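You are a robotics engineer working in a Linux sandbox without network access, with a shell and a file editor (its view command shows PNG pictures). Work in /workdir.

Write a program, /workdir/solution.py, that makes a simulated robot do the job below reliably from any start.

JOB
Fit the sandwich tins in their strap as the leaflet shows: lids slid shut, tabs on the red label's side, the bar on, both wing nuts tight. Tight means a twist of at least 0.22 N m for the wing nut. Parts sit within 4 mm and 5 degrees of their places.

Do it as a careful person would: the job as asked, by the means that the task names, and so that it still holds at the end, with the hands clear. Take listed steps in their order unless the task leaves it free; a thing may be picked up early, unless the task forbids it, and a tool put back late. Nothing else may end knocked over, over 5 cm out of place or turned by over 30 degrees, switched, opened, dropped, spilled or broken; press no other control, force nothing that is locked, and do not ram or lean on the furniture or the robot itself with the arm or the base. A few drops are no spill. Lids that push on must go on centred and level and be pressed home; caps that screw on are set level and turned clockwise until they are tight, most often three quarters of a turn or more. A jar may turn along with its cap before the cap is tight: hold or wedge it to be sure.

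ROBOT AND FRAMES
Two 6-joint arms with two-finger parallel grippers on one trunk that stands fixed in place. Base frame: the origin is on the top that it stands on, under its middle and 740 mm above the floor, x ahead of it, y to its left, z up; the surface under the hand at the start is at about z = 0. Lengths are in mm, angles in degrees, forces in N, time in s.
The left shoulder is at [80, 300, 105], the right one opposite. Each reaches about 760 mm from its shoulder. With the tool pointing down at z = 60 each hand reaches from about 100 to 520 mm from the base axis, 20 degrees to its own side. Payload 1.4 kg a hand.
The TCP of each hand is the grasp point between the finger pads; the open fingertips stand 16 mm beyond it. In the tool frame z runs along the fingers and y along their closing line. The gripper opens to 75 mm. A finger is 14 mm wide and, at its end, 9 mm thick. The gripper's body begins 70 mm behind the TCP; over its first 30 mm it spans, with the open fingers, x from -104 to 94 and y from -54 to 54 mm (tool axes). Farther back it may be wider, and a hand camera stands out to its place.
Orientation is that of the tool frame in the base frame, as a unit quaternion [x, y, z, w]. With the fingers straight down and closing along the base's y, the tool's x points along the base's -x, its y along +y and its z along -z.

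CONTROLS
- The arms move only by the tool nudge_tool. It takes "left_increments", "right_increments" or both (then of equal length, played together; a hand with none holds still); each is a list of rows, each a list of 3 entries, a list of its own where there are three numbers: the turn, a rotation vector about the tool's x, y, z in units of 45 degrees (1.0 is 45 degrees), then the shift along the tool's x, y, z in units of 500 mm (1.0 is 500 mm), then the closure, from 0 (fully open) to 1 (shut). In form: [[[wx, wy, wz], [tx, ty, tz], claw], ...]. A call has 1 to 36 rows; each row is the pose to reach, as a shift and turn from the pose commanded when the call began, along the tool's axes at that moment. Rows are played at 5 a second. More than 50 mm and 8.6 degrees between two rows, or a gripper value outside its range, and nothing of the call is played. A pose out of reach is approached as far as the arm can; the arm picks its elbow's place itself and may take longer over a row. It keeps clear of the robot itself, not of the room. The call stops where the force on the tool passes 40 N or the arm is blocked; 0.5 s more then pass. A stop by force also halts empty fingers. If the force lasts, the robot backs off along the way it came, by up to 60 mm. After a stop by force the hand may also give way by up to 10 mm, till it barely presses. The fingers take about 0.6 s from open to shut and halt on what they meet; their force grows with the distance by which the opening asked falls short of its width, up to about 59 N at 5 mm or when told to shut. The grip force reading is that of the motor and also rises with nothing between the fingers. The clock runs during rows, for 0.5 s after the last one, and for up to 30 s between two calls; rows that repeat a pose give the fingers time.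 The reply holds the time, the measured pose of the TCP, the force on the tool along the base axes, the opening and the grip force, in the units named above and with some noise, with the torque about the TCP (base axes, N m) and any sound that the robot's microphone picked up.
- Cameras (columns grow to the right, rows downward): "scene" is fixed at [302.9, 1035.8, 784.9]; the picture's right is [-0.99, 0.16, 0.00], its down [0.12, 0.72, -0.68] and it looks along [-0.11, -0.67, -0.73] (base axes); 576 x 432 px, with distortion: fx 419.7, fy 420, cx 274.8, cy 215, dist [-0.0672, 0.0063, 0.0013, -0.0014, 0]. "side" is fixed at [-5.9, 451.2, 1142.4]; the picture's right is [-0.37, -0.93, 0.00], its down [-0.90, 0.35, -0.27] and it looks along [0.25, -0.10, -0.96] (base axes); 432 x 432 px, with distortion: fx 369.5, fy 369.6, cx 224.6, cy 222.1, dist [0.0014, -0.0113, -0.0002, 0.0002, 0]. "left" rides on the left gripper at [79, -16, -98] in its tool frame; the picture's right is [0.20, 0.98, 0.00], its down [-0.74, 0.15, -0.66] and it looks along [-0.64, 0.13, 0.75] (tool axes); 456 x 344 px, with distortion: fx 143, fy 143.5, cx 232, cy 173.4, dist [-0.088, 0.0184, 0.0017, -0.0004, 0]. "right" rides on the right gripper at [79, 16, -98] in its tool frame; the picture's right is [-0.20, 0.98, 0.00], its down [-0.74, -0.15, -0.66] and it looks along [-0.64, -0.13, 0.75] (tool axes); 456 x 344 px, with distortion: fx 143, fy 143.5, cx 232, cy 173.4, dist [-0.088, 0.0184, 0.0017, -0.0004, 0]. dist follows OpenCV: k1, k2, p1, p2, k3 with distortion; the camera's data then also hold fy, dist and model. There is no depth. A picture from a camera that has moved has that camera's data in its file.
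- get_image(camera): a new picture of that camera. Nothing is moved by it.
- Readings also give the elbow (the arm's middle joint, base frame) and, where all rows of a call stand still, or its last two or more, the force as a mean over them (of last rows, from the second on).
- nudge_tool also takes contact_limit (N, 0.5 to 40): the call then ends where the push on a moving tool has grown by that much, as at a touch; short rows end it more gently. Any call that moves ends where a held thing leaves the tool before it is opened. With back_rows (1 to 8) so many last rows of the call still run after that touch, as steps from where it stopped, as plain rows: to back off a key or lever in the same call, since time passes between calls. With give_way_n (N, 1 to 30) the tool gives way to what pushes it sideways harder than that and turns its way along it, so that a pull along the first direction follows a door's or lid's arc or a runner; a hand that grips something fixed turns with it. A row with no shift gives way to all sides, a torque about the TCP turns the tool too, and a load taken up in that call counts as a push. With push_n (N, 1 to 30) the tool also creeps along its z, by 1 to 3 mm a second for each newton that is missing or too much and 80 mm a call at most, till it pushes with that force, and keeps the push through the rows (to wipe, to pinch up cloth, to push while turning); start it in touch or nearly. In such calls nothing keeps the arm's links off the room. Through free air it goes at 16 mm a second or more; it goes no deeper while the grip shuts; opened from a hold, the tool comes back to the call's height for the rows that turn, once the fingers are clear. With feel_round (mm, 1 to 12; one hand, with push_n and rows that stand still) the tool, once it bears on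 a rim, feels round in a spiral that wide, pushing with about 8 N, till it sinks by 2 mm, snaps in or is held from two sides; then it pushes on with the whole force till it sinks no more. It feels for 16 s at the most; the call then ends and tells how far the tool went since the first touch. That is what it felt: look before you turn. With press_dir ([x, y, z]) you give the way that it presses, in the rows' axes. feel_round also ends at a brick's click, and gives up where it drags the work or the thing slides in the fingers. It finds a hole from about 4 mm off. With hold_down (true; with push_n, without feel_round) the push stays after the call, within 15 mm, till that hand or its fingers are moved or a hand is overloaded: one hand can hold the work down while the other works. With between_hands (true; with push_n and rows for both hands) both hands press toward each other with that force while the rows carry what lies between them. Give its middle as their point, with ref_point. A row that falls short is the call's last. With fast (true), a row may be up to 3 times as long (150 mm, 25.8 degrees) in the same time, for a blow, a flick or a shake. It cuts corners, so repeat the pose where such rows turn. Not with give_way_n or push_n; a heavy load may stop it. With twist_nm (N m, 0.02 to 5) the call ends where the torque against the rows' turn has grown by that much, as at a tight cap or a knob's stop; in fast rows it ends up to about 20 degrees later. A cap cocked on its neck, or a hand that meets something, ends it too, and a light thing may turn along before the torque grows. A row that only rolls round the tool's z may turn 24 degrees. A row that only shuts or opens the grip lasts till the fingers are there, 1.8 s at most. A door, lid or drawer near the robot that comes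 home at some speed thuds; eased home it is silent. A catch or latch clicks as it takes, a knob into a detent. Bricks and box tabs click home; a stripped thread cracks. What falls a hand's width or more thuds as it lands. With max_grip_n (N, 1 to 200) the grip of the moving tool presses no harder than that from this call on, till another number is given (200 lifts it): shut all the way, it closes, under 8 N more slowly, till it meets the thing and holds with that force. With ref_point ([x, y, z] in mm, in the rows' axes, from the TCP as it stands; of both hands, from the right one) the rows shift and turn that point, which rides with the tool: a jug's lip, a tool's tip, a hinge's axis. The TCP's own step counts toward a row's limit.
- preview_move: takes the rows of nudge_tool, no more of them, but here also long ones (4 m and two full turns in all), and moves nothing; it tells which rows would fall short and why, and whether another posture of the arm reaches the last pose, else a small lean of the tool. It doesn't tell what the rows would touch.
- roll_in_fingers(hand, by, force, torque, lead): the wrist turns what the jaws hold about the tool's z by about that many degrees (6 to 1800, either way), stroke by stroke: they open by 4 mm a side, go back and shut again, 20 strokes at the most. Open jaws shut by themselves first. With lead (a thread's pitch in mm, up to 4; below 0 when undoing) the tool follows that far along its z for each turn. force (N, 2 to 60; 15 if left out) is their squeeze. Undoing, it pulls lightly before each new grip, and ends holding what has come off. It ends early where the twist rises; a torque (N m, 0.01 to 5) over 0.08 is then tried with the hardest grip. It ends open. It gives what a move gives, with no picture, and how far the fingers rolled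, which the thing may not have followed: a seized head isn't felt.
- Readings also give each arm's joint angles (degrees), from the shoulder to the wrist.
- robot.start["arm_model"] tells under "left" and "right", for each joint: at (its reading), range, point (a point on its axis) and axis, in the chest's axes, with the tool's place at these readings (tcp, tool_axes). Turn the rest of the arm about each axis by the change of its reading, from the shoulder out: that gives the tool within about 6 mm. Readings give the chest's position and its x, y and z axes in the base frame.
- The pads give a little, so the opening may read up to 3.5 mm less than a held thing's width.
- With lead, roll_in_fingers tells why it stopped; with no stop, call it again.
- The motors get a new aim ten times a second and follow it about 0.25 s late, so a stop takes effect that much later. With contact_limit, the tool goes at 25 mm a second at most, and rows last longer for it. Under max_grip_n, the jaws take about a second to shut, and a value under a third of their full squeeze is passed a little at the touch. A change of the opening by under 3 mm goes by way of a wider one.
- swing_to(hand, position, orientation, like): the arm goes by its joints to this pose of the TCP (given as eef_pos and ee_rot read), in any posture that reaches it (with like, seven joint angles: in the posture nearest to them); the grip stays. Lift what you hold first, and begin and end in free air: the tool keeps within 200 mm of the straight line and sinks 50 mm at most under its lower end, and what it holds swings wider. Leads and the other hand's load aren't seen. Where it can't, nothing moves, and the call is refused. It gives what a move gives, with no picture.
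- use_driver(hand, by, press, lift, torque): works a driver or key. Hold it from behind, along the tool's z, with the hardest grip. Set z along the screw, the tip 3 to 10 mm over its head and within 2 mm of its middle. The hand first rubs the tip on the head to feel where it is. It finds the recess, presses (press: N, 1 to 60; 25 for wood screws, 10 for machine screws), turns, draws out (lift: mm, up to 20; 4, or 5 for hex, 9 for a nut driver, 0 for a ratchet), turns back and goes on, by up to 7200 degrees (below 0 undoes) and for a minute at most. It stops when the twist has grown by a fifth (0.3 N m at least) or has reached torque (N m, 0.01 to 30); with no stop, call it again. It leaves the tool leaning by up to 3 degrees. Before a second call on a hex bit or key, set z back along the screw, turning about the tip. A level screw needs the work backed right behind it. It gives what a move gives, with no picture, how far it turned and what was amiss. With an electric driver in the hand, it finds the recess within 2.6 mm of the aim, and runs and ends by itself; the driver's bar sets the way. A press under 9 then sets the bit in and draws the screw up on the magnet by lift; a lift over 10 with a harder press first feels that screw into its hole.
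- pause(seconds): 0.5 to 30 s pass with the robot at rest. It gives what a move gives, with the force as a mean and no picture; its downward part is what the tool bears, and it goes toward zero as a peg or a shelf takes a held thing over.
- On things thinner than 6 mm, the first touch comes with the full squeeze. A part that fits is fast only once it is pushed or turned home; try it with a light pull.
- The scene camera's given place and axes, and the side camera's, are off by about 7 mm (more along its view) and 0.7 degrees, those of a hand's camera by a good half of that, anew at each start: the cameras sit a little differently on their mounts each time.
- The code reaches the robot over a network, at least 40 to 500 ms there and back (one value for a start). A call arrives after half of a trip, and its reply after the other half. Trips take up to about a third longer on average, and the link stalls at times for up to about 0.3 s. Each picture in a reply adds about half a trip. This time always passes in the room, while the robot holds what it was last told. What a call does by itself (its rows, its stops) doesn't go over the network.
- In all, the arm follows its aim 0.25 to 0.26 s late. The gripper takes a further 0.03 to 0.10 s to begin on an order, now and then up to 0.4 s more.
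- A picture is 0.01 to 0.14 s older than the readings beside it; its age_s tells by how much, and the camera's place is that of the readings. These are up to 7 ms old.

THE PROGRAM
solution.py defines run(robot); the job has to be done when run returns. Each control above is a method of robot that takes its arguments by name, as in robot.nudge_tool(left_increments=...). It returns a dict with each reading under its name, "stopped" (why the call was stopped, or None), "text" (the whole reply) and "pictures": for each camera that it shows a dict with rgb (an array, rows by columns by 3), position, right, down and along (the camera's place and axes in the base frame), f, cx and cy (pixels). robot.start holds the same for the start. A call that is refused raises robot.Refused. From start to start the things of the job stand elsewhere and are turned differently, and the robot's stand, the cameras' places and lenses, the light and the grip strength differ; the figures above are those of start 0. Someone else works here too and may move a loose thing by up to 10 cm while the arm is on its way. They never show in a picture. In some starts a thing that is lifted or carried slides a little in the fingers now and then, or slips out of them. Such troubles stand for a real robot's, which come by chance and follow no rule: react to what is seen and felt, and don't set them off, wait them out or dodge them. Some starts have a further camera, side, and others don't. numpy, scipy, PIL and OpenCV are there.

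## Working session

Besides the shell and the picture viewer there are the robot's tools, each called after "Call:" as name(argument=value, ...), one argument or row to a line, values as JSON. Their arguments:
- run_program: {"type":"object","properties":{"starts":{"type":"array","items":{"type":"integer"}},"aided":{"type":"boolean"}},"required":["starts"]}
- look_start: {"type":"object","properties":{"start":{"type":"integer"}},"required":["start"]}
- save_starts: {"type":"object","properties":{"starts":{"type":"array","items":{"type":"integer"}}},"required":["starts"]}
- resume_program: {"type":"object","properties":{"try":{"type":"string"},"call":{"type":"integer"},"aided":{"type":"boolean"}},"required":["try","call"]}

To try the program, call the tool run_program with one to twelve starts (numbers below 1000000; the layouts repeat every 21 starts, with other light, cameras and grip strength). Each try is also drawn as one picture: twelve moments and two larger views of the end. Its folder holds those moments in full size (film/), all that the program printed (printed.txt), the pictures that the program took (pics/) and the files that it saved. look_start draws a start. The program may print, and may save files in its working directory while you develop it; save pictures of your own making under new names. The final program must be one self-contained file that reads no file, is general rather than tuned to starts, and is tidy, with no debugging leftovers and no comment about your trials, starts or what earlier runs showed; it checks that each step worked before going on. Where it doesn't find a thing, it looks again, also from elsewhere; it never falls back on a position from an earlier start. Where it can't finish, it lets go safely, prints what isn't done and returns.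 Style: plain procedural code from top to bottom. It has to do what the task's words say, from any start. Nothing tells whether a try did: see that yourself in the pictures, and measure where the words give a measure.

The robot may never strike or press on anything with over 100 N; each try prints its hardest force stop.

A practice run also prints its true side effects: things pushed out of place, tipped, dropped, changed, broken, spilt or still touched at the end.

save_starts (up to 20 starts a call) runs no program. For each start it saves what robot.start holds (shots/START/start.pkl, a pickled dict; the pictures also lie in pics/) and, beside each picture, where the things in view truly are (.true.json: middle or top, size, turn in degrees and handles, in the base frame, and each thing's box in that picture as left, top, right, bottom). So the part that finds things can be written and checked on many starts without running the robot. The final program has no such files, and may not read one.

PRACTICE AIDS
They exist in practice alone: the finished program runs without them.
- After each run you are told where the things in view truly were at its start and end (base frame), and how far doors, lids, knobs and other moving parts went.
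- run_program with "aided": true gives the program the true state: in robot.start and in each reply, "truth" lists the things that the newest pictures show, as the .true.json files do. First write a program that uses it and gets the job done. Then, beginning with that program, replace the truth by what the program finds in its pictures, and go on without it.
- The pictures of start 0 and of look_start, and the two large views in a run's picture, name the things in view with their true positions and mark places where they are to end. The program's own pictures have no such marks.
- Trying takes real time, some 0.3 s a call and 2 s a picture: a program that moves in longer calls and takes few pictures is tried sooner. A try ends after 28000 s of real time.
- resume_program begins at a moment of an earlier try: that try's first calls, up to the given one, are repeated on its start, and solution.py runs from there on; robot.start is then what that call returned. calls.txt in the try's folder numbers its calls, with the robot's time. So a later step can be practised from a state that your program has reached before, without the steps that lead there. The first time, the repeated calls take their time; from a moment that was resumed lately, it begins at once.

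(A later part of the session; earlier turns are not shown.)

```bash
cd /workdir && cat src/f_handle.py
```

```text
# ---------------------------------------------------------------- looking

SURVEY = ([overlook(azimuth) for azimuth in (-55, -20, 15, 50, 85)]
          + [overlook(azimuth, 270, 90) for azimuth in (90, 55, 20, -10, -40)])
SECOND_SURVEY = ([overlook(azimuth, 290, -90) for azimuth in (-70, -35, 0, 35, 70)]
                 + [overlook(azimuth, 280) for azimuth in (65, 30, 0, -35, -70)])


def calibrate_camera():
    """The fingers show how the camera sits on the hand."""
    for width in (30, FULL_OPENING):
        set_opening(width)
        fit_shapes(take_picture(), [S["hand"]])


def pictures_from(poses):
    travel(poses[0])
    pictures = [take_picture()]
    for pose in poses[1:]:
        follow(swing(here(), pose))
        pictures.append(take_picture())
    return pictures


def missing(kind=None):
    return [t for t in S["things"] if t["pose"] is None and kind in (None, t["kind"])]


def search_table():
    """Look over the whole table, from a second set of places if need be, for all that is missing."""
    pictures = []
    for poses in (SURVEY, SECOND_SURVEY):
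        pictures += pictures_from(poses)
        if missing("strap"):
            find_strap(pictures)
        for kind in list(COUNTS)[1:]:
            if missing(kind) and not missing("strap"):
                find(missing(kind), pictures)
        if not missing():
            break
    else:
        raise Trouble("could not find: " + ", ".join(t["kind"] for t in missing()))
    for picture in pictures:
        match(picture)
    x, y = cells(WORK_AREA)
    S["table"] = np.any([colour_layer(pictures, "wood", 0, WORK_AREA) > .5]
                        + [covered(t["kind"], place_of(t), x, y, 45) for t in known(*SHAPES)], axis=0)


def find_nearby(thing, pictures):
    """Find a loose thing at or near its last place. Tells whether it shows; if not, that place is kept."""
    memory, was = remember(), place_of(thing)
    if not fit_on_table(thing, pictures[-1], was):
        recall(memory)
        find([thing], pictures, around(was, 360 if thing["kind"] in ("strap", "bar") else 220))
        say('REFIND', thing['kind'], None if thing['pose'] is None else step_between(was, thing['pose']))
    if thing["pose"] is None:
        recall(memory)
        return False
    return True


def look():
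    """Take a picture and bring all poses up to date with it, also those of things that were moved."""
    picture = take_picture()
    match(picture)
    for thing in known("strap", "tin", "lid", "bar"):
        if thing["parent"] is None and is_astray(thing):
            find_nearby(thing, [picture])
    return picture


def locate(thing):
    """Make sure where a loose thing is: from here, else from above it, else from all over the table."""
    picture = look()
    if (fits(thing) and thing["kind"] != "nut") or find_nearby(thing, [picture]):
        return
    azimuth = -solve_joints(place_of(thing) @ pointing(0))[0]
    if not find_nearby(thing, pictures_from([overlook(azimuth + aside) for aside in (-20, 20, 0)])):
        thing["pose"] = None
        search_table()


# ---------------------------------------------------------------- picking and putting down

HOVER = dict(tin=42, lid=35, bar=30, nut=35)  # how far above its grip the hand stops to look
SQUEEZE = dict(tin=30, lid=40, bar=55, nut=50)  # N
# The ways in which a held thing can be off, in the tool's axes.
IN_HAND = dict.fromkeys(("tin", "lid", "bar"), np.array([2, .4, 2, .5, 3, .5]))
IN_HAND["nut"] = np.array([1.2, .4, .6, 1, 2, 4])


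def from_shoulder(thing):
    return np.linalg.norm(place_of(thing)[:2, 3] - FOOT[:2, 3])


def ranked_grips(thing, pose, boxes, stations=None, count=1):
    """The best few grips, with their costs, for taking a thing from this pose. Given stations, a function
    from the tool's pose on the thing to its later poses, only final grips that also serve there."""
    boxes_with_it = boxes + [(pose, limits) for limits in BOXES[thing["kind"]]]
    ranked = []
    for hold in sorted(GRIPS[thing["kind"]], key=lambda hold: hold["cost"]):
        if len(ranked) >= count and hold["cost"] >= ranked[count - 1][0]:
            break
        if hold["final"] or not stations:
            cost = hold["cost"] + awkwardness([pose @ hold["pose"]], hold["opening"], boxes_with_it)
            if stations and cost < np.inf:
                cost += awkwardness(stations(hold["held"]), hold["width"] + 6, boxes)
            if cost < np.inf:
                ranked = sorted(ranked + [(cost, hold)], key=lambda entry: entry[0])
    return ranked[:count]


def free_spots(thing, boxes):
    """Poses within easy reach at which a thing can lie on the table, well clear of all else."""
    x, y = cells(WORK_AREA)
    points = body_points(thing["kind"])
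    for reach, azimuth, yaw in product((200, 260, 320, 380, 440), range(-80, 91, 10), (0, -45, 45, 90)):
        spot = FOOT @ turn(Z, azimuth) @ shift(reach) @ turn(Z, yaw)
        if (distances(carry(spot, points), boxes).min() > 22
                and S["table"][covered(thing["kind"], spot, x, y, 30)].mean() > .97):
            yield spot


def plan_pick(thing, stations):
    """The grip to take a thing with and, if it cannot be fitted with that, a spot to set it down first."""
    pose, boxes = place_of(thing), obstacles(without=thing)
    plans = [(cost, hold, None) for cost, hold in ranked_grips(thing, pose, boxes, stations)]
    if thing["kind"] != "bar" and not (plans and plans[0][0] < 45):
        grips = ranked_grips(thing, pose, boxes, count=4)
        for spot, (cost, hold) in product(free_spots(thing, boxes), grips):
            cost += 25 + np.linalg.norm(spot[:2, 3] - pose[:2, 3]) / 40
            cost += awkwardness([spot @ hold["held"]], hold["opening"] + 4, boxes)
            if cost < min([plan[0] for plan in plans], default=np.inf):
                plans += [(cost + later, hold, spot) for later, _ in ranked_grips(thing, spot, boxes, stations)]
    if not plans:
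        raise Trouble("no way to take hold of a " + thing["kind"])
    say('plan', thing['kind'], round(from_shoulder(thing)), [(round(c), h['width'], round(h['cost']), s is not None) for c, h, s in [min(plans, key=lambda plan: plan[0])]])
    return min(plans, key=lambda plan: plan[0])[1:]


def close_on(thing, hold):
    """Shut the fingers. Tells whether they stopped at the width of the grip; the thing then goes with the hand."""
    off = step_between(place_of(thing) @ hold["pose"], here())
    set_opening(0, max_grip_n=SQUEEZE[thing["kind"]])
    if abs(S["width"] - hold["width"] + 1) > min(3.5, .7 * hold["width"]):
        say('BAD WIDTH', thing['kind'], S['width'], hold['width'])
        set_opening(hold["opening"])
        return False
    S["hold"], spread = hold, IN_HAND[thing["kind"]]
    put(thing, S["hand"], inverse(hold["held"] @ twist(off * (1, 0, 1, 0, 1, 0))), spread, spread / 2)
    return True


def see_held(thing, picture):
    """Tells whether a picture that has been matched shows the thing in the hand, be it after a slip."""
    if S["width"] < S["hold"]["width"] * .4:
        say('LOST', thing['kind'], S['width'])
        return False
    spread = IN_HAND[thing["kind"]]
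    slips = [shift(x, 0, z) @ turn(Y, angle) for x, z, angle in product((0, -8, 8), (0, 6), (0, -15, 15, -30, 30))]
    if not fits(thing): say('SLIP?', thing['kind'], thing['fit'])
    return fits(thing) or best_fit(thing, picture, S["hand"], [slip @ thing["pose"] for slip in slips], 2 * spread, spread / 2)


def let_go(thing, parent=None, height=0.0):
    """Open the fingers. The thing is then taken to lie flat at this height on its new parent."""
    pose = inverse(place_of(parent)) @ place_of(thing)
    set_opening(S["hold"]["opening"] - 3)
    spread = 2 * ON_TABLE + (0 if parent is None else np.array([0, 0, .5, .5, .5, 0]))
    put(thing, parent, shift(*pose[:2, 3], height) @ turn(Z, heading(pose)), spread, CREEP)


def tool_for(thing, pose):
    """The pose of the tool that gives the held thing this pose."""
    return pose @ inverse(thing["pose"])


def set_down(thing, spot):
    """Lay the held thing on the table at a spot, draw back and see where it is."""
    if S["width"] > S["hold"]["width"] * .4:
        travel(above(tool_for(thing, spot), 30))
        if see_held(thing, look()):
            move(above(tool_for(thing, spot), 12))
        ease(shift(z=-4) @ tool_for(thing, spot), 4)
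    let_go(thing, None, spot[2, 3])
    move(above(here(), HOVER[thing["kind"]]))
    locate(thing)


def put_aside(thing):
    """Set the held thing down at the nearest free spot; the bar goes back on its rest."""
    boxes, pose = obstacles(), place_of(thing)
    spots = S["rests"][-1:] if thing["kind"] == "bar" else free_spots(thing, boxes)
    set_down(thing, min(spots, key=lambda spot: awkwardness([tool_for(thing, spot)], S["hold"]["opening"], boxes)
                        + gap_between(spot, pose)[0] / 40))


def pick(thing, hold):
    """Take a loose thing and lift it. Tells whether it is in the hand; if not, it has been located anew."""
    kind, planned = thing["kind"], place_of(thing)
    set_opening(hold["opening"])
    travel(above(planned @ hold["pose"], HOVER[kind]))
    locate(thing)
    if kind != "lid" and gap_between(planned, place_of(thing))[1] > 90:
        put(thing, None, thing["pose"] @ turn(Z, 180), ON_TABLE, CREEP)
    distance, angle = gap_between(planned, place_of(thing))
    if distance > 10 or angle > 10 or gap_between(here(), planned @ hold["pose"])[0] > HOVER[kind] + 20:
        say('replan', kind, distance, angle)
        return False
    move(above(place_of(thing) @ hold["pose"], HOVER[kind] - 8))
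    planned = place_of(thing)
    for height in (HOVER[kind] - 18, 6, 0):
        touched = not ease(above(place_of(thing) @ hold["pose"], height))
        look()
        if touched or is_astray(thing) or gap_between(planned, place_of(thing))[0] > 10:
            break
    off = step_between(place_of(thing) @ hold["pose"], here())
    say('grip', kind, off, thing['fit'], S['reply']['left_wrist_force'])
    planned = place_of(thing)
    if np.linalg.norm(off[:3]) < 3.5 and not is_astray(thing) and close_on(thing, hold):
        before = thing["pose"]
        move(above(here(), 25))
        if see_held(thing, look()):
            say('held', S['width'], step_between(inverse(before), inverse(thing['pose'])), thing['fit'])
            return True
        set_down(thing, planned)
    else:
        move(above(here(), HOVER[kind]))
        locate(thing)
    return False


def fetch(thing, stations):
    """Get a thing into the hand with a grip that serves at the stations."""
    for _ in range(8):
        hold, spot = plan_pick(thing, stations)
        if pick(thing, hold):
            if spot is None:
                return
            set_down(thing, spot)
    raise Trouble("could not pick up a " + thing["kind"])


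def bring(thing, stations):
    """Carry a thing to just above the first of the stations. Tells whether it arrived, held fit for all of them."""
    if not is_held(thing):
        fetch(thing, stations)
    for _ in range(3):
        goal = above(stations(inverse(thing["pose"]))[0], 12)
        travel(goal)
        if not see_held(thing, look()):
            break
        if not fits(S["strap"]):
            locate(S["strap"])
        poses = stations(inverse(thing["pose"]))
        if awkwardness(poses, S["width"], obstacles()) == np.inf:
            say('UNFIT HOLD', thing['kind'], min(map(joint_room, poses)))
            break
        if gap_between(here(), above(poses[0], 12))[0] < 15:
            move(poses[0])
            return True
    put_aside(thing)
    return False


def home_in(thing, goal, tolerance):
    """Look and correct until the held thing has the pose that the function gives. Tells whether it is still held."""
    for _ in range(4):
        if not see_held(thing, look()):
            return False
        distance, angle = gap_between(place_of(thing), goal())
        if max(distance, angle) < tolerance:
            break
        ease(tool_for(thing, goal()))
    return True
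```

```bash
cd /workdir && cat src/g_steps.py src/h_run.py; cat dev/wrap.py dev/y4.py dev/build.py
```

```text
# ---------------------------------------------------------------- the steps of the leaflet

LID_TRAVEL = 93.0  # from where only the lid's front edge lies on the tin
PITCH = 1.0
NUT_SEAT, THREAD_START = POST_TOP + BAR_THICKNESS, STUD_TOP - 9.5
TIGHT = .3  # N m, with a margin over what the job asks


def on(parent, x=0.0, y=0.0, z=0.0):
    return place_of(parent) @ shift(x, y, z)


def off_by(thing, pose):
    """By how much a thing is off a pose: three shifts and three turns, in the axes of that pose."""
    return step_between(pose, place_of(thing))


def sits_at(thing, pose, limits):
    return not is_astray(thing) and (np.abs(off_by(thing, pose)) < limits).all()


def leave(thing, parent, height):
    """Let go of a thing on its parent, draw back and look at it."""
    let_go(thing, parent, height)
    doubt(S["strap"], ON_TABLE)
    move(above(here(), HOVER[thing["kind"]]))
    look()
    say('left', thing['kind'], step_between(np.eye(4), thing['pose']), thing['fit'])


def take_as_loose(thing):
    """A thing did not stay where it was fitted: find out where it is."""
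    put(thing, None, place_of(thing) @ shift(z=-place_of(thing)[2, 3]), 7 * ON_TABLE, CREEP)
    locate(thing)


def seat_tin(tin, pocket):
    def seat(height=0.0):
        return on(S["strap"], 0, pocket, TIN_SEAT + height)

    if not bring(tin, lambda held: [seat(height) @ held for height in (30, 0)]):
        return False
    if home_in(tin, lambda: seat(25), 1) and ease(tool_for(tin, seat(12))):
        ease(tool_for(tin, seat(-2)), 5)
    look()
    say('tin seated', off_by(tin, seat()), tin['fit'])
    if not sits_at(tin, seat(), (4, 4, 3, 4, 4, 4)):
        move(above(here(), 30))
        return False
    leave(tin, S["strap"], TIN_SEAT)
    return sits_at(tin, seat(), (3.5, 3.5, 2, 3, 3, 4))


def slide_lid(lid, tin):
    def track(back, height=0.0):
        return on(tin, -back, 0, LID_SEAT + height)

    def slide(back, force):
        ease(tool_for(lid, track(back, -.4)), force)
        doubt(tin, .5 * ON_TABLE)
        doubt(S["strap"], .5 * ON_TABLE)
        look()
        say('lid', off_by(lid, track(0)), lid['fit'], tin['fit'], S['reply']['left_wrist_force'])
        return sits_at(lid, track(max(back, 0)), (12, 2.5, 2.8, 3, 5, 4))

    if not bring(lid, lambda held: [track(*place) @ held for place in ((LID_TRAVEL, 12), (LID_TRAVEL, 0), (0, 0))]):
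        return False
    if not home_in(lid, lambda: track(LID_TRAVEL, 5), .9):
        return False
    ease(tool_for(lid, track(LID_TRAVEL, -1.2)), 3)
    look()
    if slide(80, 6) and slide(45, 6) and slide(8, 6):
        for force in (4, 6, 9):
            if slide(-8, force) and off_by(lid, track(0))[X] > -.8:
                leave(lid, tin, LID_SEAT)
                return sits_at(lid, track(1), (3.5, 3, 2, 3, 3, 4))
    ease(tool_for(lid, track(LID_TRAVEL + 3, off_by(lid, track(0))[Z])), 15)
    move(above(here(), 15))
    return False


def gauge_bar(bar):
    """Look at the ends of the bar, which the hand camera cannot see once the bar is held."""
    set_opening(FULL_OPENING)
    for end in STUDS:
        if abs(off_by(bar, place_of(S["strap"]))[3 + Z]) > 90:
            put(bar, None, bar["pose"] @ turn(Z, 180), 2 * ON_TABLE, CREEP)
        views = [on(bar, -45, end, 95) @ pointing(0, tilt) for tilt in (10, 20, 30, 40, 50)]
        views = [view for view in views if awkwardness([view], FULL_OPENING, obstacles()) < 5]
        if views:
            travel(views[0])
            locate(bar)
            say('gauge', off_by(bar, place_of(S["strap"])), bar['fit'])
    S["rests"].append(place_of(bar))


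def lay_bar(bar, strap):
    def level(height, along=0.0):
        return on(strap, 0, along, height)

    if not is_held(bar):
        gauge_bar(bar)
    if not bring(bar, lambda held: [level(height) @ held for height in (STUD_TOP + 10, POST_TOP)]):
        return False
    for along in (0, 2.5, -2.5, 5, -5):
        if not home_in(bar, lambda: level(STUD_TOP + 4, along), .6):
            return False
        say('bar over', off_by(bar, level(STUD_TOP)), bar['fit'])
        ease(tool_for(bar, level(STUD_TOP - 10, along)), 4)
        look()
        say('bar on', off_by(bar, level(STUD_TOP)), bar['fit'], S['reply']['left_wrist_force'])
        if sits_at(bar, level(STUD_TOP - 10, along), (3, 4, 3, 1.5, 4, 1.5)):
            ease(tool_for(bar, level(POST_TOP - 2, along)), 8)
            bar["pose"] = bar["pose"] @ shift(y=-along)
            leave(bar, strap, POST_TOP)
            return sits_at(bar, level(POST_TOP), (3, 4, 2, 1, 3, 1.5))
        move(above(here(), 16))
    put_aside(bar)
    return False


def over_stud(stud, height, roll, held):
    """The tool's pose when it holds a nut at this height on a stud, rolled so far from the arm's plane."""
    x, y = on(S["strap"], y=stud)[:2, 3]
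    azimuth = np.degrees(np.arctan2(y - FOOT[1, 3], x - FOOT[0, 3]))
    return shift(x, y, height) @ turn(Z, azimuth + roll - heading(held @ turn(Z, 90)) + 90) @ held


def roll_at(stud, tool):
    return (heading(tool @ turn(Z, 90)) - heading(over_stud(stud, 0, 0, tool) @ turn(Z, 90)) + 180) % 360 - 180


def leave_on_stud(nut, stud):
    """Open the fingers clear of the wings. The nut stays on its stud."""
    pose = inverse(place_of(S["strap"])) @ place_of(nut)
    set_opening(50)
    height = np.clip(pose[2, 3], NUT_SEAT, THREAD_START)
    put(nut, S["strap"], shift(0, stud, height) @ turn(Z, heading(pose)), (.5, .5, 1, 1, 1, 6), (.1, .1, .3, .1, .1, 1))
    doubt(S["strap"], .5 * ON_TABLE)


def start_nut(nut, stud):
    """Put a nut on its stud and lower it to the thread."""
    def centred(height, aside=(0, 0)):
        return shift(*aside) @ over_stud(stud, height, 0, inverse(nut["pose"])) @ nut["pose"]

    if not bring(nut, lambda held: [over_stud(stud, height, 0, held) for height in (STUD_TOP + 10, THREAD_START)]):
        return False
    for aside in ((0, 0), (0, 0), (2, 0), (-2, 0), (0, 2), (0, -2), (4, 0), (-4, 0)):
        if not home_in(nut, lambda: centred(STUD_TOP + 3, aside), .7):
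            return False
        say('nut over', off_by(nut, centred(STUD_TOP)), nut['fit'], nut['pose'][:3, 3])
        ease(tool_for(nut, centred(THREAD_START - 3, aside)), 4)
        look()
        say('nut on', off_by(nut, centred(STUD_TOP)), nut['fit'], S['reply']['left_wrist_force'], nut['pose'][:3, 3])
        if sits_at(nut, centred(THREAD_START), (3.5, 3.5, 3, 8, 8, 180)):
            leave_on_stud(nut, stud)
            look()
            say('nut left', step_between(np.eye(4), nut['pose']), nut['fit'])
            return not is_astray(nut)
        move(tool_for(nut, centred(STUD_TOP + 6, aside)))
    put_aside(nut)
    return False


def plan_strokes(nut, stud):
    """How far the wrist can roll to either side at a stud, and the grips to use. Quarter turns take two grips."""
    boxes = obstacles(without=nut)
    for limit, tilt in [(90, 0), (90, 10), (45, 10), (45, 20), (45, 30), (45, 40)]:
        held = across_wings(tilt)["held"]
        poses = [over_stud(stud, height, roll, held)
                 for height in (NUT_SEAT, THREAD_START) for roll in np.linspace(-limit - 8, limit + 8, 7)]
        if awkwardness(poses, 50, boxes) < 10:
            say('strokes', limit, tilt)
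            return limit, both_ways([across_wings(tilt)] + [across_hub(tilt)] * (limit < 90))
    raise Trouble("no room to turn a nut")


def arc(stud, held, height, start, end, step):
    """Tool poses about a stud from one roll to another, sinking with the thread when they turn clockwise."""
    rolls = np.linspace(start, end, int(abs(end - start) / step) + 2)[1:]
    return [over_stud(stud, height - PITCH * max(start - roll, 0) / 360, roll, held) for roll in rolls]


def regrip_nut(nut, stud, limit, grips):
    """Wind the open hand back and shut it on the nut. Tells whether it holds the nut."""
    rolls = [roll_at(stud, place_of(nut) @ hold["pose"]) for hold in grips]
    roll, hold = max((entry for entry in zip(rolls, grips) if entry[0] < limit + 8), key=lambda entry: entry[0])
    follow(arc(stud, hold["held"], place_of(nut)[2, 3] + 1, roll_at(stud, here()), roll, 6))
    picture = look()
    if not fits(nut):
        best_fit(nut, picture, S["strap"], [nut["pose"] @ turn(Z, angle) for angle in range(-60, 100, 20)],
                 (.5, .5, 2, 1, 1, 10), nut["drift"])
    roll = roll_at(stud, place_of(nut) @ hold["pose"])
    say('regrip', hold['width'], roll, step_between(np.eye(4), nut['pose']), nut['fit'])
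    if abs(roll) > limit + 15:
        return False
    move(over_stud(stud, place_of(nut)[2, 3], roll, hold["held"]))
    return close_on(nut, hold)


def tighten_nut(nut, stud):
    """Turn a nut stroke by stroke until it resists, then in small steps until the twist reads tight."""
    limit, grips = plan_strokes(nut, stud)
    running = []
    for _ in range(int(12 * 180 / limit)):
        if not regrip_nut(nut, stud, limit, grips):
            continue
        held, height = S["hold"]["held"], place_of(nut)[2, 3] - .8
        resists = follow(arc(stud, held, height, roll_at(stud, here()), -limit, 6), twist_nm=.2)
        say('stroke', bool(resists), roll_at(stud, here()), S['reply']['left_wrist_torque'][Z], S['reply']['left_wrist_force'], S['width'])
        if not resists:
            running.append(S["reply"]["left_wrist_torque"][Z])
        while resists and roll_at(stud, here()) > -limit - 6:
            follow([over_stud(stud, height, roll_at(stud, here()) - 1.2, held)] * 3)
            twist_read = S["reply"]["left_wrist_torque"][Z] - np.median(running or [.1])
            say('  twist', roll_at(stud, here()), twist_read, S['width'])
            if twist_read > TIGHT:
                leave_on_stud(nut, stud)
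                move(above(here(), HOVER["nut"]))
                look()
                say('tight', step_between(np.eye(4), nut['pose']), nut['fit'])
                return place_of(nut)[2, 3] < NUT_SEAT + 3
        leave_on_stud(nut, stud)
    return False


def fit_nut(nut, stud):
    if nut["parent"] is not S["strap"] and not start_nut(nut, stud):
        return False
    return tighten_nut(nut, stud)


# ---------------------------------------------------------------- the job

def complete(step, kind, place):
    """Fit the nearest loose thing of a kind, with a few attempts."""
    thing = min((t for t in known(kind) if not t["done"]), key=from_shoulder)
    for _ in range(4):
        if step(thing, place):
            thing["done"] = True
            return
        say('AGAIN', kind)
        if root(thing) is S["strap"] and is_astray(thing):
            take_as_loose(thing)
    raise Trouble("could not fit a " + kind)


def withdraw():
    """Set down what is still in the hand and move it clear."""
    for thing in known():
        if is_held(thing):
            try:
                put_aside(thing)
            except Trouble:
                pass
    move(above(here(), 30))
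    travel(overlook(10))


def run(robot):
    begin(robot)
    try:
        park_right_arm()
        travel(SURVEY[0])
        calibrate_camera()
        search_table()
        S["rests"] = [place_of(bar) for bar in known("bar")]
        for pocket in POCKETS:
            complete(seat_tin, "tin", pocket)
        for tin in sorted(known("tin"), key=lambda tin: tin["pose"][1, 3]):
            complete(slide_lid, "lid", tin)
        complete(lay_bar, "bar", S["strap"])
        for stud in STUDS:
            complete(fit_nut, "nut", stud)
    except (Trouble, robot.Refused) as trouble:
        left = [t["kind"] for t in S["things"] if not t["done"] and t["kind"] in GRIPS]
        print(f"Stopped: {trouble}. Not fitted: {', '.join(left)}.")
    withdraw()

# ---- development only
import pickle, time, base64, zlib, traceback, sys
CALLS=[]; LOG=open('log.txt','w')
np.set_printoptions(precision=1,suppress=True,linewidth=200)
def slim(r):
    r=dict(r); r['pictures']={c:{k:v for k,v in p.items() if k!='rgb'} for c,p in r.get('pictures',{}).items()}; r.pop('arm_model',None); return r
class Logged:
    def __init__(s,robot): s.r=robot; s.start=robot.start; s.Refused=robot.Refused; CALLS.append(('start',{},slim(robot.start),None,''))
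    def __getattr__(s,name):
        def call(**kw):
            state=snapshot(); where='>'.join(f.name for f in traceback.extract_stack()[:-1] if f.name in globals() and f.name not in('run','send','follow','take_picture'))
            r=getattr(s.r,name)(**kw); CALLS.append((name,kw,slim(r),state,where))
            if name!='get_image':
                notes=[l for l in r['text'].split('\n') if l and not l.startswith(('clock','left_','right_','chest','left joints','right joints','truth'))]
                if notes or r['stopped']: say('  !','>'.join(where.split('>')[-2:]),*[n[:14] if 'as much as was asked' in n else n[:200] for n in notes])
            return r
        return call
def snapshot():
    return zlib.compress(pickle.dumps({k:v for k,v in S.items() if k not in('robot','reply')}),1)
def dump(): CALLS.append(('end',{},{},snapshot(),'')); pickle.dump(CALLS,open('log.pkl','wb')); LOG.close()
def say(*a): print('#%d'%(len(CALLS)-1),*[round(x,2) if isinstance(x,float) else x for x in a],file=LOG,flush=True)
RESUME=None
def begin(robot):
    if RESUME:
        S.update(pickle.loads(zlib.decompress(base64.b64decode(RESUME)))); S['robot']=Logged(robot); S['reply']=robot.start
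    else: set_up(Logged(robot))
job=run
def run(robot):
    try: job(robot)
    finally: dump()
import sys,glob,pickle,base64
src=''.join(open(f).read() for f in sorted(glob.glob('/workdir/src/[a-z]_*.py')))
src+=open('/workdir/dev/wrap.py').read()+open('/workdir/dev/'+sys.argv[1]).read()
if len(sys.argv)>2:
    C=pickle.load(open('/workdir/runs/%s/log.pkl'%sys.argv[2],'rb')); k=int(sys.argv[3])
    src=src.replace('RESUME=None','RESUME=%r'%base64.b64encode(C[k+1][3]).decode()); print(C[k][0],C[k][4],'|',C[k+1][0],C[k+1][4])
compile(src,'solution.py','exec'); open('/workdir/solution.py','w').write(src)
```

```bash
cd /workdir && ls runs runs/* | head -80; ls dev; cat dev/show.py; cat dev/calls.py; cat dev/lib.py
```

```text
runs:
003_start3
004_start0
005_start0
006_start0
007_start0
008_start15
009_start0
009_start4
010_start0
010_start10
010_start11
010_start12
010_start13
010_start14
010_start15
010_start19
010_start20
010_start3
010_start6
010_start9
011_start0
012_start0
013_start0
013_start8
013_start9
014_start0
014_start1
014_start11
014_start13
014_start15
014_start3
014_start5
014_start8

runs/003_start3:
pics

runs/004_start0:
calls.txt
film
film.png
log.pkl
pics
printed.txt
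solution.py

runs/005_start0:
calls.txt
film
film.png
log.pkl
pics
printed.txt
solution.py

runs/006_start0:
calls.txt
film
film.png
log.pkl
pics
printed.txt
solution.py

runs/007_start0:
calls.txt
film
film.png
log.pkl
pics
printed.txt
solution.py

runs/008_start15:
calls.txt
film
film.png
log.pkl
pics
bar.txt
build.py
cal.py
calls.py
cover.py
crop.py
kin.py
lay.py
lib.py
lid.txt
m1.py
m10.py
m11.py
m2.py
m3.py
m4.py
m5.py
m6.py
m7.py
m8.py
m9.py
meas.py
models0.py
mont.py
nut.txt
o1.txt
o2.txt
poses.pkl
resp.pkl
sd.pkl
show.py
strap.txt
t1.py
t10.py
t11.py
t12.py
t13.py
t14.py
t2.py
t3.py
t4.py
t5.py
t6.py
t7.py
t8.py
t9.py
tin.txt
views.pkl
vis0.py
wrap.py
x1.py
x2.py
x3.py
x4.py
x5.py
xlib.py
y1.py
y2.py
y3.py
y4.py
from lib import *
import zlib
def restore(C,k):
    S.clear(); S.update(pickle.loads(zlib.decompress(C[k][3])))
def shot(C,run,k,sc=1,over=True,crop=None):
    while C[k][0]!="get_image": k-=1
    restore(C,k); p=picture_at(C,run,k); restore(C,k+1)
    fit=' '.join('%s%d'%(t['kind'][0],t['fit']*100) for t in known() if t['fit'] and (is_held(t) or t['fit']<.6))
    return draw(p,None if over else [],sc,'%d %s %s'%(k,C[k][4].split('>')[-2:][0],fit),crop)
if __name__=='__main__':
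    run=sys.argv[1]; C=load(run); sc=int(sys.argv[2][0]); over='n' not in sys.argv[2]
    ks=[]
    for a in sys.argv[3:]:
        if '-' in a: lo,hi=map(int,a.split('-')); ks+=[k for k in range(lo,min(hi+1,len(C))) if C[k][0]=='get_image']
        else: ks.append(int(a))
    mont([shot(C,run,k,sc,over) for k in ks],min(len(ks),{1:3,2:2}.get(sc,1)))
from show import *
run=sys.argv[1]; C=load(run); lo,hi=int(sys.argv[2]),int(sys.argv[3])
for k in range(lo,min(hi+1,len(C)-1)):
    n,kw,r,st,wh=C[k]; wh='>'.join(wh.split('>')[-3:])
    if n=='get_image':
        restore(C,k+1); print(k,'PIC',wh,' '.join('%s%d'%(t['kind'][0],t['fit']*100) for t in known() if t['fit'] is not None))
    else:
        print(k,wh,len(kw.get('left_increments',[])),{a:b for a,b in kw.items() if 'incre' not in a} or '',r['left_eef_pos'],'F',r['left_wrist_force'],'Tz',r['left_wrist_torque'][2],'w',r['left_grip_width'],(r['stopped'] or '')[:60])
import sys,pickle,time,glob,os,json
for f in sorted(glob.glob('/workdir/src/[a-z]_*.py')): exec(compile(open(f).read(),f,'exec'))
np.set_printoptions(precision=2,suppress=True,linewidth=200)
def load(run):
    C=pickle.load(open('/workdir/runs/%s/log.pkl'%run,'rb'))
    return C
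def rgb(C,run,i,cam='left'):
    fs=sorted(glob.glob('/workdir/runs/%s/pics/*_%s.png'%(run,cam)),key=lambda f:int(os.path.basename(f).split('_')[0]))
    idx=[k for k,c in enumerate(C) if c[0]=='get_image' and c[1]['camera']==cam]
    return cv2.imread(fs[len(fs)-len(idx)+idx.index(i)])[...,::-1].copy()
class Fake:
    def __init__(s,C,run): s.C=C; s.run=run; s.start=C[0][2]; s.i=0
    def get_image(s,camera):
        r=s.C[s.i][2]; return dict(r,pictures={camera:dict(r['pictures'][camera],rgb=rgb(s.C,s.run,s.i,camera))})
def picture_at(C,run,i):
    S['robot']=Fake(C,run); S['robot'].i=i
    S['width']=[c[2]['left_grip_width'] for c in C[:i] if 'left_grip_width' in c[2]][-1]
    S['reply']=[c[2] for c in C[:i] if 'left_eef_pos' in c[2]][-1]; S.setdefault('mounts',[])
    return take_picture()
def mont(ims,cols,out='a'):
    h=max(i.shape[0] for i in ims); w=max(i.shape[1] for i in ims)
    ims=[cv2.copyMakeBorder(i,0,h-i.shape[0],0,w-i.shape[1],0) for i in ims]
    while len(ims)%cols: ims.append(np.zeros_like(ims[0]))
    cv2.imwrite('/workdir/view/'+out+'.png',np.vstack([np.hstack(ims[r:r+cols]) for r in range(0,len(ims),cols)]))
def draw(pic,things=None,sc=2,name=None,crop=None):
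    im=cv2.resize(np.ascontiguousarray(pic['rgb'][...,::-1]),None,fx=sc,fy=sc,interpolation=cv2.INTER_CUBIC)
    things=known(*SHAPES) if things is None else things
    if things:
        S['joints']=pic['joints']; E=expected_edges(pic,things)
        if len(E['owner']):
            pl,cr=search_edges(pic,E,3); ok=(cr*np.exp(-.5*(pl/.7)**2)).sum(1)>.1
            for u,o in zip(E['pixels'],ok): cv2.circle(im,tuple(int(x*16) for x in (u+.5)*sc-.5),5*sc,(0,255,0) if o else (0,0,255),-1,cv2.LINE_AA,4)
    if crop: im=im[crop[1]*sc:crop[3]*sc,crop[0]*sc:crop[2]*sc]
    im=np.ascontiguousarray(im[::-1,::-1])
    if name is not None: cv2.putText(im,str(name),(4,16),0,.5,(255,0,255),1)
    return im
def say(*a): pass
```

View /workdir/start0/pics/000_scene.png

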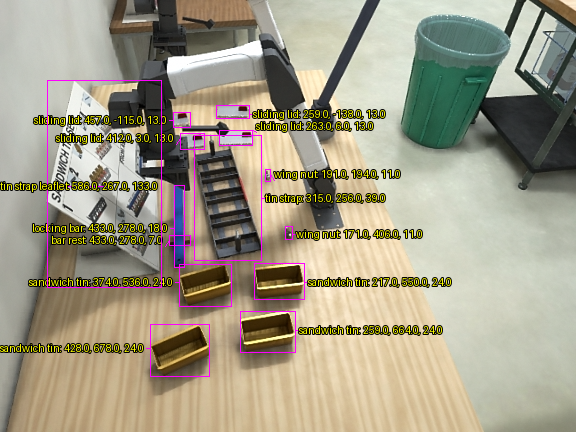

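```bash
cd /workdir/runs && cat 014_start15/log.txt | cut -c1-190 | head -150
```

```text
#26 plan tin 508 [(20, 56, 20, False)]
#36 grip tin [ 0.8 -1.2  1.   0.1  0.2 -0.2] 0.8 [3.4, 0.5, 0.4]
#39 held 55.7 [-1.2 -0.1 -2.1  0.1 -0.4 -0.2] 0.8
#50 tin seated [ 0.4 -0.6 -0.1 -0.   0.1 -0.5] 0.86
#53 left tin [   0.2 -123.7    1.8    0.     0.    -0.5] 0.86
#53 plan tin 621 [(140, 2, 110, True)]
#63 grip tin [ 1.  -0.7  0.1  0.2  0.1 -0.1] 0.86 [1.9, 0.2, -0.7]
#64 BAD WIDTH tin 2.5 2
#67 plan tin 621 [(140, 2, 110, True)]
#77 grip tin [ 0.7  0.3  0.  -0.   0.1 -0.1] 0.86 [-2.5, -1.0, -0.5]
#78 BAD WIDTH tin 2.6 2
#81 plan tin 621 [(140, 2, 110, True)]
#91 grip tin [ 3.7  0.6  2.4 -0.1  0.2 -0. ] 0.86 [2.0, 0.6, -0.3]
#93 plan tin 621 [(140, 2, 110, True)]
#103 grip tin [ 1.4  0.1  1.6  0.1 -0.2  0.2] 0.86 [3.0, 1.6, -0.1]
#106 held 2.3 [-0.7 -0.1 -2.   1.   0.4 -1.4] 0.85
#110   ! set_down>ease stopped in row
#113 plan tin 442 [(0, 56, 0, False)]
#123 grip tin [ 0.4 -0.6  1.9  0.4  0.4 -0.1] 0.85 [3.7, 0.7, 0.2]
#126 held 55.7 [ 0.8 -0.2  0.5  0.1 -0.2 -0. ] 0.82
#139   ! seat_tin>ease stopped in row
#140 tin seated [ 0.5  0.  -0.1 -0.  -0.1  0.1] 0.86
#143 left tin [ -0.4 -41.2   1.9  -0.    0.1   0.1] 0.85
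#143 plan tin 631 [(65, 56, 65, False)]
#153 grip tin [-5.   1.9 -1.4 -0.1 -0.4  0.5] 0.83 [-3.1, 0.6, -0.1]
#155 plan tin 631 [(69, 56, 65, False)]
#165 grip tin [ 3.2 -0.   3.1  0.4  0.3 -0.2] 0.85 [1.8, 0.1, -0.1]
#167 plan tin 631 [(70, 56, 65, False)]
#177 grip tin [-4.   1.4 -3.4 -0.3 -0.2  0.2] 0.84 [-2.6, 0.5, 0.2]
#179 plan tin 631 [(71, 56, 65, False)]
#189 grip tin [-4.3  1.4 -2.7 -0.2 -0.3  0.3] 0.83 [-0.2, -1.2, 1.0]
#191 plan tin 632 [(72, 56, 65, False)]
#201 grip tin [ 0.6 -0.2  0.3  0.  -0.1 -0.1] 0.86 [-3.4, -0.7, -0.2]
#204 held 55.6 [ 0.3 -0.3 -0.  -0.3 -0.5 -0.2] 0.86
#218 tin seated [ 1.7  0.3  0.6  0.1 -0.1 -0.1] 0.85
#221 left tin [ 1.3 41.3  2.  -0.  -0.   0. ] 0.85
#221 plan tin 731 [(242, 5, 148, True)]
#231 grip tin [-0.6  1.4  0.  -0.4 -0.5  0. ] 0.85 [5.3, 1.2, 0.4]
#234 held 6.1 [-3.1  0.2 -3.5 -0.5 -0.1  0.6] 0.85
#241 plan tin 443 [(10, 56, 10, False)]
#251 grip tin [-0.5  0.4 -0.6 -0.2 -0.1  0.1] 0.84 [-0.5, -0.4, 0.3]
#254 held 55.4 [ 0.4 -0.2  0.4 -0.   0.3 -0. ] 0.82
#267   ! seat_tin>ease stopped in row
#268 tin seated [ 1.6  0.2  1.3 -0.2 -0.2 -0.2] 0.85
#271 left tin [  1.1 123.4   1.9  -0.    0.1   0. ] 0.85
#271 plan lid 300 [(0, 61, 0, False)]
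#281 grip lid [-0.1  1.2  0.3  0.1  0.  -0.1] 0.8 [-0.6, 2.2, 1.3]
#284 held 60.6 [ 0.2 -0.2 -0.5  0.1  0.6  0.1] 0.8
#295   ! slide_lid>ease stopped in row
#298 lid [-80.5   0.3   1.   -0.1   0.2   0. ] 0.84 0.87 [-0.7, 1.4, -0.2]
#300 lid [-51.5  -0.5   1.1  -0.2   0.4   0. ] 0.83 0.86 [-2.6, 2.4, 0.9]
#302 lid [-4.1 -0.1  0.4  0.  -0.6 -0.2] 0.84 None [-2.0, 1.4, -0.2]
#304 lid [ 0.1 -0.3  1.9 -0.2  1.6  0. ] 0.83 None [-3.0, 4.1, 1.6]
#307 left lid [ 0.5 -0.4 43.2 -0.1 -0.   0.2] 0.8
#307 plan lid 345 [(51, 61, 25, True)]
#316   ! pick>ease stopped in row
#317 grip lid [-1.2  1.1 -1.   0.1 -0.2 -0.2] 0.78 [-0.1, 1.8, -1.2]
#320 held 60.6 [-0.7 -0.2 -0.1 -0.3  0.6  0.1] 0.77
#324   ! set_down>ease stopped in row
#327 plan lid 321 [(0, 61, 0, False)]
#337 grip lid [ 0.2  0.5 -0.5 -0.1  0.2 -0. ] 0.79 [0.1, 0.2, 4.7]
#340 held 60.7 [-0.1 -0.1 -0.   0.   0.2 -0.1] 0.79
#340 ROUTE -1.89 [np.float64(7.961354763786939), np.float64(13.67885900968089)]
#347   ! slide_lid>ease stopped in row
#350 lid [-80.8   0.2   0.5  -0.2  -0.1  -0.1] 0.85 0.87 [-1.9, 2.3, -0.9]
#352 lid [-49.3   0.2   1.2  -0.    0.2   0.1] 0.84 0.86 [-2.8, 1.7, -1.0]
#354 lid [-7.2 -0.6  0.9 -0.1 -0.1  0.1] 0.83 0.79 [-2.0, 2.1, 1.7]
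#356 lid [ 0.9 -1.   1.6 -0.3  1.1 -0. ] 0.84 None [-3.2, 3.9, 1.6]
#359 left lid [-0.6 -1.  43.6 -0.1 -0.5 -0.3] 0.82
#359 plan lid 463 [(10, 61, 10, False)]
#369 grip lid [-0.5  0.3 -0.2 -0.  -0.3  0.1] 0.79 [0.1, -0.8, 3.4]
#372 held 60.5 [ 0.3  0.   0.  -0.2  0.4 -0. ] 0.81
#379   ! slide_lid>ease stopped in row
#382 lid [-79.8   0.   -0.1  -0.4   0.2   0.3] 0.79 0.85 [-1.8, 0.5, -0.8]
#384 lid [-46.2  -0.5   0.1  -0.2   0.3   0.1] 0.79 0.83 [-2.8, 1.5, 0.5]
#386 lid [-8.7 -0.9  0.   0.  -0.1 -0.1] 0.82 None [-0.7, 0.8, 1.1]
#387   ! slide_lid>ease stopped in row
#388 lid [ 0.8 -1.1  0.2 -0.1  0.4 -0.1] 0.82 None [1.0, -0.3, 4.9]
#391 left lid [ 0.4 -1.2 43.4 -0.1 -0.2 -0.2] 0.83
#391 plan lid 492 [(10, 61, 10, False)]
#392 ROUTE -5.65 [np.float64(19.241234215788594), np.float64(-13.170583660174906)]
#401 grip lid [-2.2 -0.7 -3.1  0.2 -0.2 -0.1] 0.79 [-0.9, 3.6, 0.0]
#403 plan lid 493 [(10, 61, 10, False)]
#404 ROUTE -5.86 [np.float64(-12.646641302869773), np.float64(-13.675444431501738)]
#413 grip lid [-0.6 -0.3 -1.5  0.  -0.2 -0.1] 0.77 [-0.7, 0.8, 0.4]
#416 held 60.5 [ 0.5 -0.1  1.2 -0.1 -0.1 -0.2] 0.77
#416 ROUTE -10.63 [np.float64(-11.064575193016761), np.float64(13.682873085785968)]
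#428   ! slide_lid>ease stopped in row
#431 lid [-84.5   0.6   1.1   0.1   0.8   0.2] 0.75 0.86 [-3.2, 0.8, -1.5]
#432   ! slide_lid>ease stopped in row
#433 lid [-84.8  -0.2   3.3   0.    3.6   0.9] 0.72 0.85 [1.4, 0.6, 2.1]
#435 AGAIN lid
#447   ! slide_lid>ease stopped in row
#450 lid [-84.2   0.3   1.   -0.2   0.5   0.4] 0.77 0.86 [-3.0, 0.2, -1.3]
#452 lid [-45.7  -0.7   0.5  -0.1   0.1   0. ] 0.79 0.82 [1.7, 0.8, 4.8]
#454 lid [-7.1 -0.9  0.6 -0.1 -0.2 -0.1] 0.82 None [-5.0, 0.7, -0.8]
#456 lid [ 0.4 -1.2  1.5 -0.1  1.6  0. ] 0.83 0.82 [-3.0, 1.9, 2.0]
#459 left lid [-1.5 -1.1 43.6 -0.2 -0.4 -0.2] 0.83
#462 gauge [111.6 -24.   14.   -0.    0.   -5.3] 0.81
#464 gauge [111.6 -24.   14.   -0.    0.   -5.3] 0.86
#464 plan bar 480 [(25, 21.6, 20, False)]
#474 grip bar [-1.5 -1.1 -2.3  0.4 -0.  -0.1] 0.86 [-2.8, 0.7, -0.7]
#477 held 21.1 [-0.  -0.1  0.1  0.1  0.1 -0.1] 0.87
#488 bar over [ 0.3  0.2  4.6  0.1 -0.1  0.1] 0.86
#489   ! lay_bar>ease stopped in row
#490 bar on [ 0.5  0.7 -0.8  0.3 -0.2 -0.1] 0.86 [-2.0, 0.4, -1.4]
#499 bar over [-0.4  2.4  2.9 -0.1  0.1 -0.1] 0.87
#500   ! lay_bar>ease stopped in row
#501 bar on [ 0.8  3.7 -1.   0.4 -0.2  0. ] 0.86 [1.9, -1.2, 2.4]
#505 bar over [-0.1 -2.2  4.2  0.1  0.3  0. ] 0.87
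#507 bar on [  0.8  -3.7 -10.7  -0.1  -0.1  -0.1] 0.86 [-1.4, 1.4, -3.6]
#511 left bar [ 1.   0.8 52.4  0.1  0.  -0. ] 0.86
#511 plan nut 204 [(0, 35, 0, False)]
#521 grip nut [ 0.   0.2  0.6 -0.  -0.2 -0.5] 0.69 [0.3, -0.5, 0.5]
#524 held 33.9 [ 0.6  0.1  0.1 -0.1  0.1 -0.2] 0.69
#534 nut over [-0.1  0.1  3.3 -0.1  0.1  0.1] 0.82 [-0.3 -0.4 21.3]
#535   ! start_nut>ease stopped in row
#536 nut on [-0.3 -0.4 -9.9 -0.2  0.5  0. ] 0.78 [0.2, 0.7, -0.3] [ 0.  -0.4 21.4]
#538 nut left [  -0.  -180.    66.8   -0.1    0.1    4.9] 0.77
#538 strokes 90 0
#540 regrip 35 2.06 [  -0.1 -180.    66.6   -0.1    0.3    4.5] 0.8
#543 stroke False -90.01 0.09 [2.6, -2.4, 0.4] 33.8
#546 regrip 35 90.32 [  -0.1 -180.    66.9   -0.1   -0.3  -87.1] 0.77
#549 stroke False -89.92 0.02 [0.4, -1.6, 5.2] 33.7
#552 regrip 35 89.53 [  -0.3 -179.9   65.3   -0.2   -0.3  -87.9] 0.76
#555 stroke False -90.21 0.06 [1.6, -1.0, 0.4] 33.4
#558 regrip 35 90.25 [  -0.1 -180.    65.    -0.1   -0.3  -87.2] 0.74
#561 stroke False -89.91 0.01 [0.1, -0.6, 5.4] 33.6
#564 regrip 35 91.64 [  -0.2 -179.8   64.3   -0.1   -0.4  -85.8] 0.77
#567 stroke False -89.85 0.03 [0.7, -3.0, 4.8] 33.6
#570 regrip 35 89.29 [  -0.2 -179.8   63.4   -0.1   -0.3  -88.2] 0.77
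#573 stroke False -89.75 0.05 [0.4, -1.7, 2.8] 33.5
#576 regrip 35 90.88 [  -0.1 -179.9   63.2   -0.1   -0.2  -86.6] 0.76
#579 stroke False -89.87 0.03 [0.1, -1.8, 4.6] 33.7
#582 regrip 35 92.12 [  -0.2 -179.8   62.9    0.    -0.3  -85.4] 0.77
#585 stroke False -90.13 0.06 [1.7, -1.7, 2.0] 33.8
#588 regrip 35 89.75 [  -0.1 -179.9   62.8   -0.1   -0.1  -87.8] 0.78
#591 stroke False -89.2 0.04 [-0.5, -0.7, 0.6] 33.9
#594 regrip 35 91.63 [  -0.1 -179.9   62.1    0.    -0.2  -85.9] 0.73
#597 stroke False -89.6 0.03 [1.5, -1.2, 0.9] 33.7
#600 regrip 35 91.19 [  -0.1 -179.9   62.1   -0.1   -0.2  -86.3] 0.75
#603 stroke False -89.89 0.05 [0.7, 0.0, 0.4] 33.5
#606 regrip 35 91.19 [  -0.1 -180.    61.5    0.    -0.3  -86.4] 0.75
#609 stroke False -89.91 0.05 [1.5, -1.4, 3.7] 33.8
#612 regrip 35 90.62 [  -0.2 -179.9   61.     0.    -0.2  -86.9] 0.76
#615   ! fit_nut>tighten_nut stopped in row 27 (left hand): the torque grew by the amount asked; the commanded pose is now the measured one
#615 stroke True -61.01 -0.08 [-0.4, 2.6, -1.4] 33.6
#616   twist -61.33 0.06 33.6
#617   twist -61.34 0.06 33.6
#618   twist -61.91 0.1 33.6
```

```bash
cd /workdir/runs && cat 014_start5/log.txt | cut -c1-190 | sed -n 20,140p
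```

```text
#117 grip tin [ 0.6 -1.1  1.3  0.   0.1 -0. ] 0.8 [-0.4, 1.1, 0.3]
#120 held 55.7 [ 2.3 -0.2  1.6  0.1  0.2 -0.4] 0.8
#132   ! seat_tin>ease stopped in row
#133 tin seated [ 0.7  0.4  0.4 -0.1  0.4  0.2] 0.84
#136 left tin [  1.1 123.6   2.3  -0.    0.1   0.2] 0.84
#136 plan lid 365 [(0, 61, 0, False)]
#146 grip lid [-0.2  0.8 -0.1  0.1  0.1  0.2] 0.77 [-1.2, 1.5, 1.6]
#149 held 60.6 [ 0.4  0.1 -0.6  0.1  0.4  0.4] 0.77
#156   ! slide_lid>ease stopped in row
#159 lid [-83.   -0.2   1.5  -0.2  -0.1  -0.2] 0.77 0.75 [-2.5, 0.6, 0.6]
#160   ! slide_lid>ease stopped in row
#161 lid [-67.   -1.6   7.1  -0.8   4.3   0.9] 0.77 0.38 [0.7, -1.5, 1.6]
#163 AGAIN lid
#179 lid [-86.4   1.9   1.8   0.2   1.    0. ] 0.8 0.66 [-3.1, 0.6, -1.4]
#180   ! slide_lid>ease stopped in row
#181 lid [-70.3   1.1   6.9   0.3   5.1   1. ] 0.79 0.51 [1.0, -0.3, 0.8]
#183 AGAIN lid
#197   ! slide_lid>ease stopped in row
#200 lid [-84.4  -1.    2.7  -0.4   1.7   0.4] 0.79 0.85 [-2.5, -0.4, -0.4]
#201   ! slide_lid>ease stopped in row
#202 lid [-71.5  -1.3   8.1  -0.6   4.2   0.7] 0.79 0.5 [1.6, -0.8, 1.6]
#204 AGAIN lid
#219 lid [-87.5   1.    1.9   0.1   0.8   0.4] 0.78 0.72 [-2.4, -0.5, -0.7]
#221 REFIND strap [24.1  1.9  0.  -0.  -0.   6.4]
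#221 lid [-99.7   9.5   5.7   0.7   4.5  -5.6] 0.74 0.65 [-6.2, -1.0, 0.8]
#223 AGAIN lid
#227   ! set_down>ease stopped in row
```

```bash
cd /workdir/dev && export OMP_NUM_THREADS=1 && python calls.py 014_start15 143 168; cat t9.py; cat t12.py
```

```text
143 PIC seat_tin>leave>look s76 t85 t85 t85 t84 l81 l80 l81 b82
144 fetch>pick>set_opening 4  [405.2, 164.0, 87.7] F [-1.4, 0.3, 0.5] Tz -0.01 w 68.6 
145 fetch>pick>travel 17  [683.0, 274.4, 81.8] F [1.0, 0.3, -0.1] Tz 0.0 w 68.6 
146 PIC pick>locate>look s84 t78 t81 b86
147 fetch>pick>move 1  [681.8, 269.7, 71.9] F [3.2, 1.0, -0.1] Tz 0.03 w 68.6 
148 fetch>pick>ease 2 {'contact_limit': 6.0} [682.7, 269.4, 67.8] F [-3.2, -0.9, -0.2] Tz 0.01 w 68.6 
149 PIC fetch>pick>look s84 t81 t81 b86
150 fetch>pick>ease 5 {'contact_limit': 6.0} [681.9, 267.5, 50.0] F [-2.1, -0.1, 0.2] Tz 0.0 w 68.6 
151 PIC fetch>pick>look s67 t81 t80 b83
152 fetch>pick>ease 2 {'contact_limit': 6.0} [684.4, 268.3, 47.6] F [-3.1, 0.6, -0.1] Tz -0.01 w 68.6 
153 PIC fetch>pick>look s68 t83 t81 b85
154 fetch>pick>move 4  [684.8, 268.8, 82.0] F [-3.6, -0.8, -0.9] Tz 0.0 w 68.6 
155 PIC pick>locate>look s86 t78 t81 b85
156 fetch>pick>set_opening 4  [685.8, 268.4, 84.5] F [-1.5, 0.1, -0.4] Tz 0.02 w 68.6 
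157 fetch>pick>travel 2  [685.1, 269.5, 85.6] F [-2.4, 0.3, -0.3] Tz -0.02 w 68.6 
158 PIC pick>locate>look t80 t82 b85
159 fetch>pick>move 1  [685.4, 271.2, 73.2] F [-4.4, 0.5, -0.9] Tz -0.02 w 68.6 
160 fetch>pick>ease 2 {'contact_limit': 6.0} [682.0, 270.3, 60.6] F [-3.2, -1.1, 0.0] Tz -0.03 w 68.6 
161 PIC fetch>pick>look s77 t81 t80 b84
162 fetch>pick>ease 4 {'contact_limit': 6.0} [681.9, 269.6, 55.1] F [-1.1, 0.0, -0.3] Tz 0.01 w 68.6 
163 PIC fetch>pick>look s75 t83 t80 b81
164 fetch>pick>ease 4 {'contact_limit': 6.0} [681.9, 270.6, 39.4] F [1.8, 0.1, -0.1] Tz 0.0 w 68.6 
165 PIC fetch>pick>look s50 t85 t83 b85
166 fetch>pick>move 4  [684.4, 270.6, 82.0] F [3.5, -0.3, -0.4] Tz 0.0 w 68.6 
167 PIC pick>locate>look s86 t80 t82 b85
168 fetch>pick>set_opening 4  [683.9, 270.5, 82.1] F [1.5, -0.4, -0.6] Tz -0.01 w 68.6 
from t6 import *
def say(*a): pass
def stage(s):
    class R: start=dict(left_eef_pos=[397,297,132],left_ee_rot=[0,1,0,0],left_grip_width=75)
    set_up(R); S['rests']=[]; T=truths(s)
    for t in S['things']:
        if t['kind'] not in [k for k,_ in T]: continue
        i=[k for k,_ in T].index(t['kind']); p=T.pop(i)[1]
        if t['kind']=='bar': p=p@shift(z=14); S['rests']=[p]
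        put(t,None,p,np.zeros(6))
    x,y=cells(WORK_AREA); l=carry(inverse(place_of(S['strap'])),np.dstack([x,y,0*x])); S['table']=within(l[...,0],l[...,1],(-330,400,-560,560))
rad=from_shoulder
def desc(t,hold,spot):
    return ' %s%d:%d%s'%(t['kind'][0],rad(t),hold['cost'],'' if spot is None else '>%d'%np.hypot(*(spot[:2,3]-[60,300])))
if __name__=='__main__':
  for s in map(int,sys.argv[1:]):
    stage(s); line='%2d'%s; t0=time.time(); st=S['strap']
    for pocket in POCKETS:
        t=nearest_loose('tin')
        try: line+=desc(t,*plan_pick(t,lambda h:[on(st,0,pocket,2+z)@h['held'] for z in(0,28)]))
        except Trouble: line+=' XXX'
        put(t,st,shift(0,pocket,2),np.zeros(6)); t['done']=True
    for tin in sorted(known('tin'),key=lambda t:t['pose'][1,3]):
        t=nearest_loose('lid')
        try: line+=desc(t,*plan_pick(t,lambda h:[on(tin,-b,0,LID_SEAT+z)@h['held'] for b,z in((93,15),(93,0),(0,0))]))
        except Trouble: line+=' XXX'
        put(t,tin,shift(z=LID_SEAT),np.zeros(6)); t['done']=True
    print(line,'%.1f'%(time.time()-t0),flush=True)
from show import *
def moves(run):
    C=load(run); out=[]
    for k in range(1,len(C)-1):
        n,kw,r,st,wh=C[k]
        if n!='nudge_tool' or 'left_increments' not in kw or 'set_opening' in wh: continue
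        restore(C,k); aim0=S['aim']; j0=S['joints']; way=S['way']
        row=kw['left_increments'][-1]; T=links(aim0)[3]@twist(np.r_[np.array(row[1])*500,np.array(row[0])*45])
        aim=solve_joints(T); goal=aim-FRICTION*way; j1=solve_joints(read_pose(r))
        out.append(dict(k=k,wh=wh,stop=bool(r['stopped']),aim0=aim0,aim=aim,goal=goal,j0=j0,j1=j1,way=way,rows=len(kw['left_increments']),kw={a:b for a,b in kw.items() if 'incr' not in a},F=r['left_wrist_force']))
    return out
if __name__=='__main__':
  for run in sys.argv[1:]:
    M=moves(run)
    for name,sel in (('home_in',lambda m:'home_in' in m['wh']),('pick ease',lambda m:m['wh'].endswith('pick>ease')),('move',lambda m:m['wh'].endswith('>move')),('travel',lambda m:m['wh'].endswith('travel'))):
        L=[m for m in M if sel(m) and not m['stop']]
        e=np.array([links(m['j1'])[3][:3,3]-links(m['goal'])[3][:3,3] for m in L]); ej=np.array([m['j1']-m['goal'] for m in L])
        print(run[4:],name,len(L),'rms',np.sqrt((e**2).mean(0)),'max',np.abs(e).max(0),'j',np.sqrt((ej**2).mean(0)))
```

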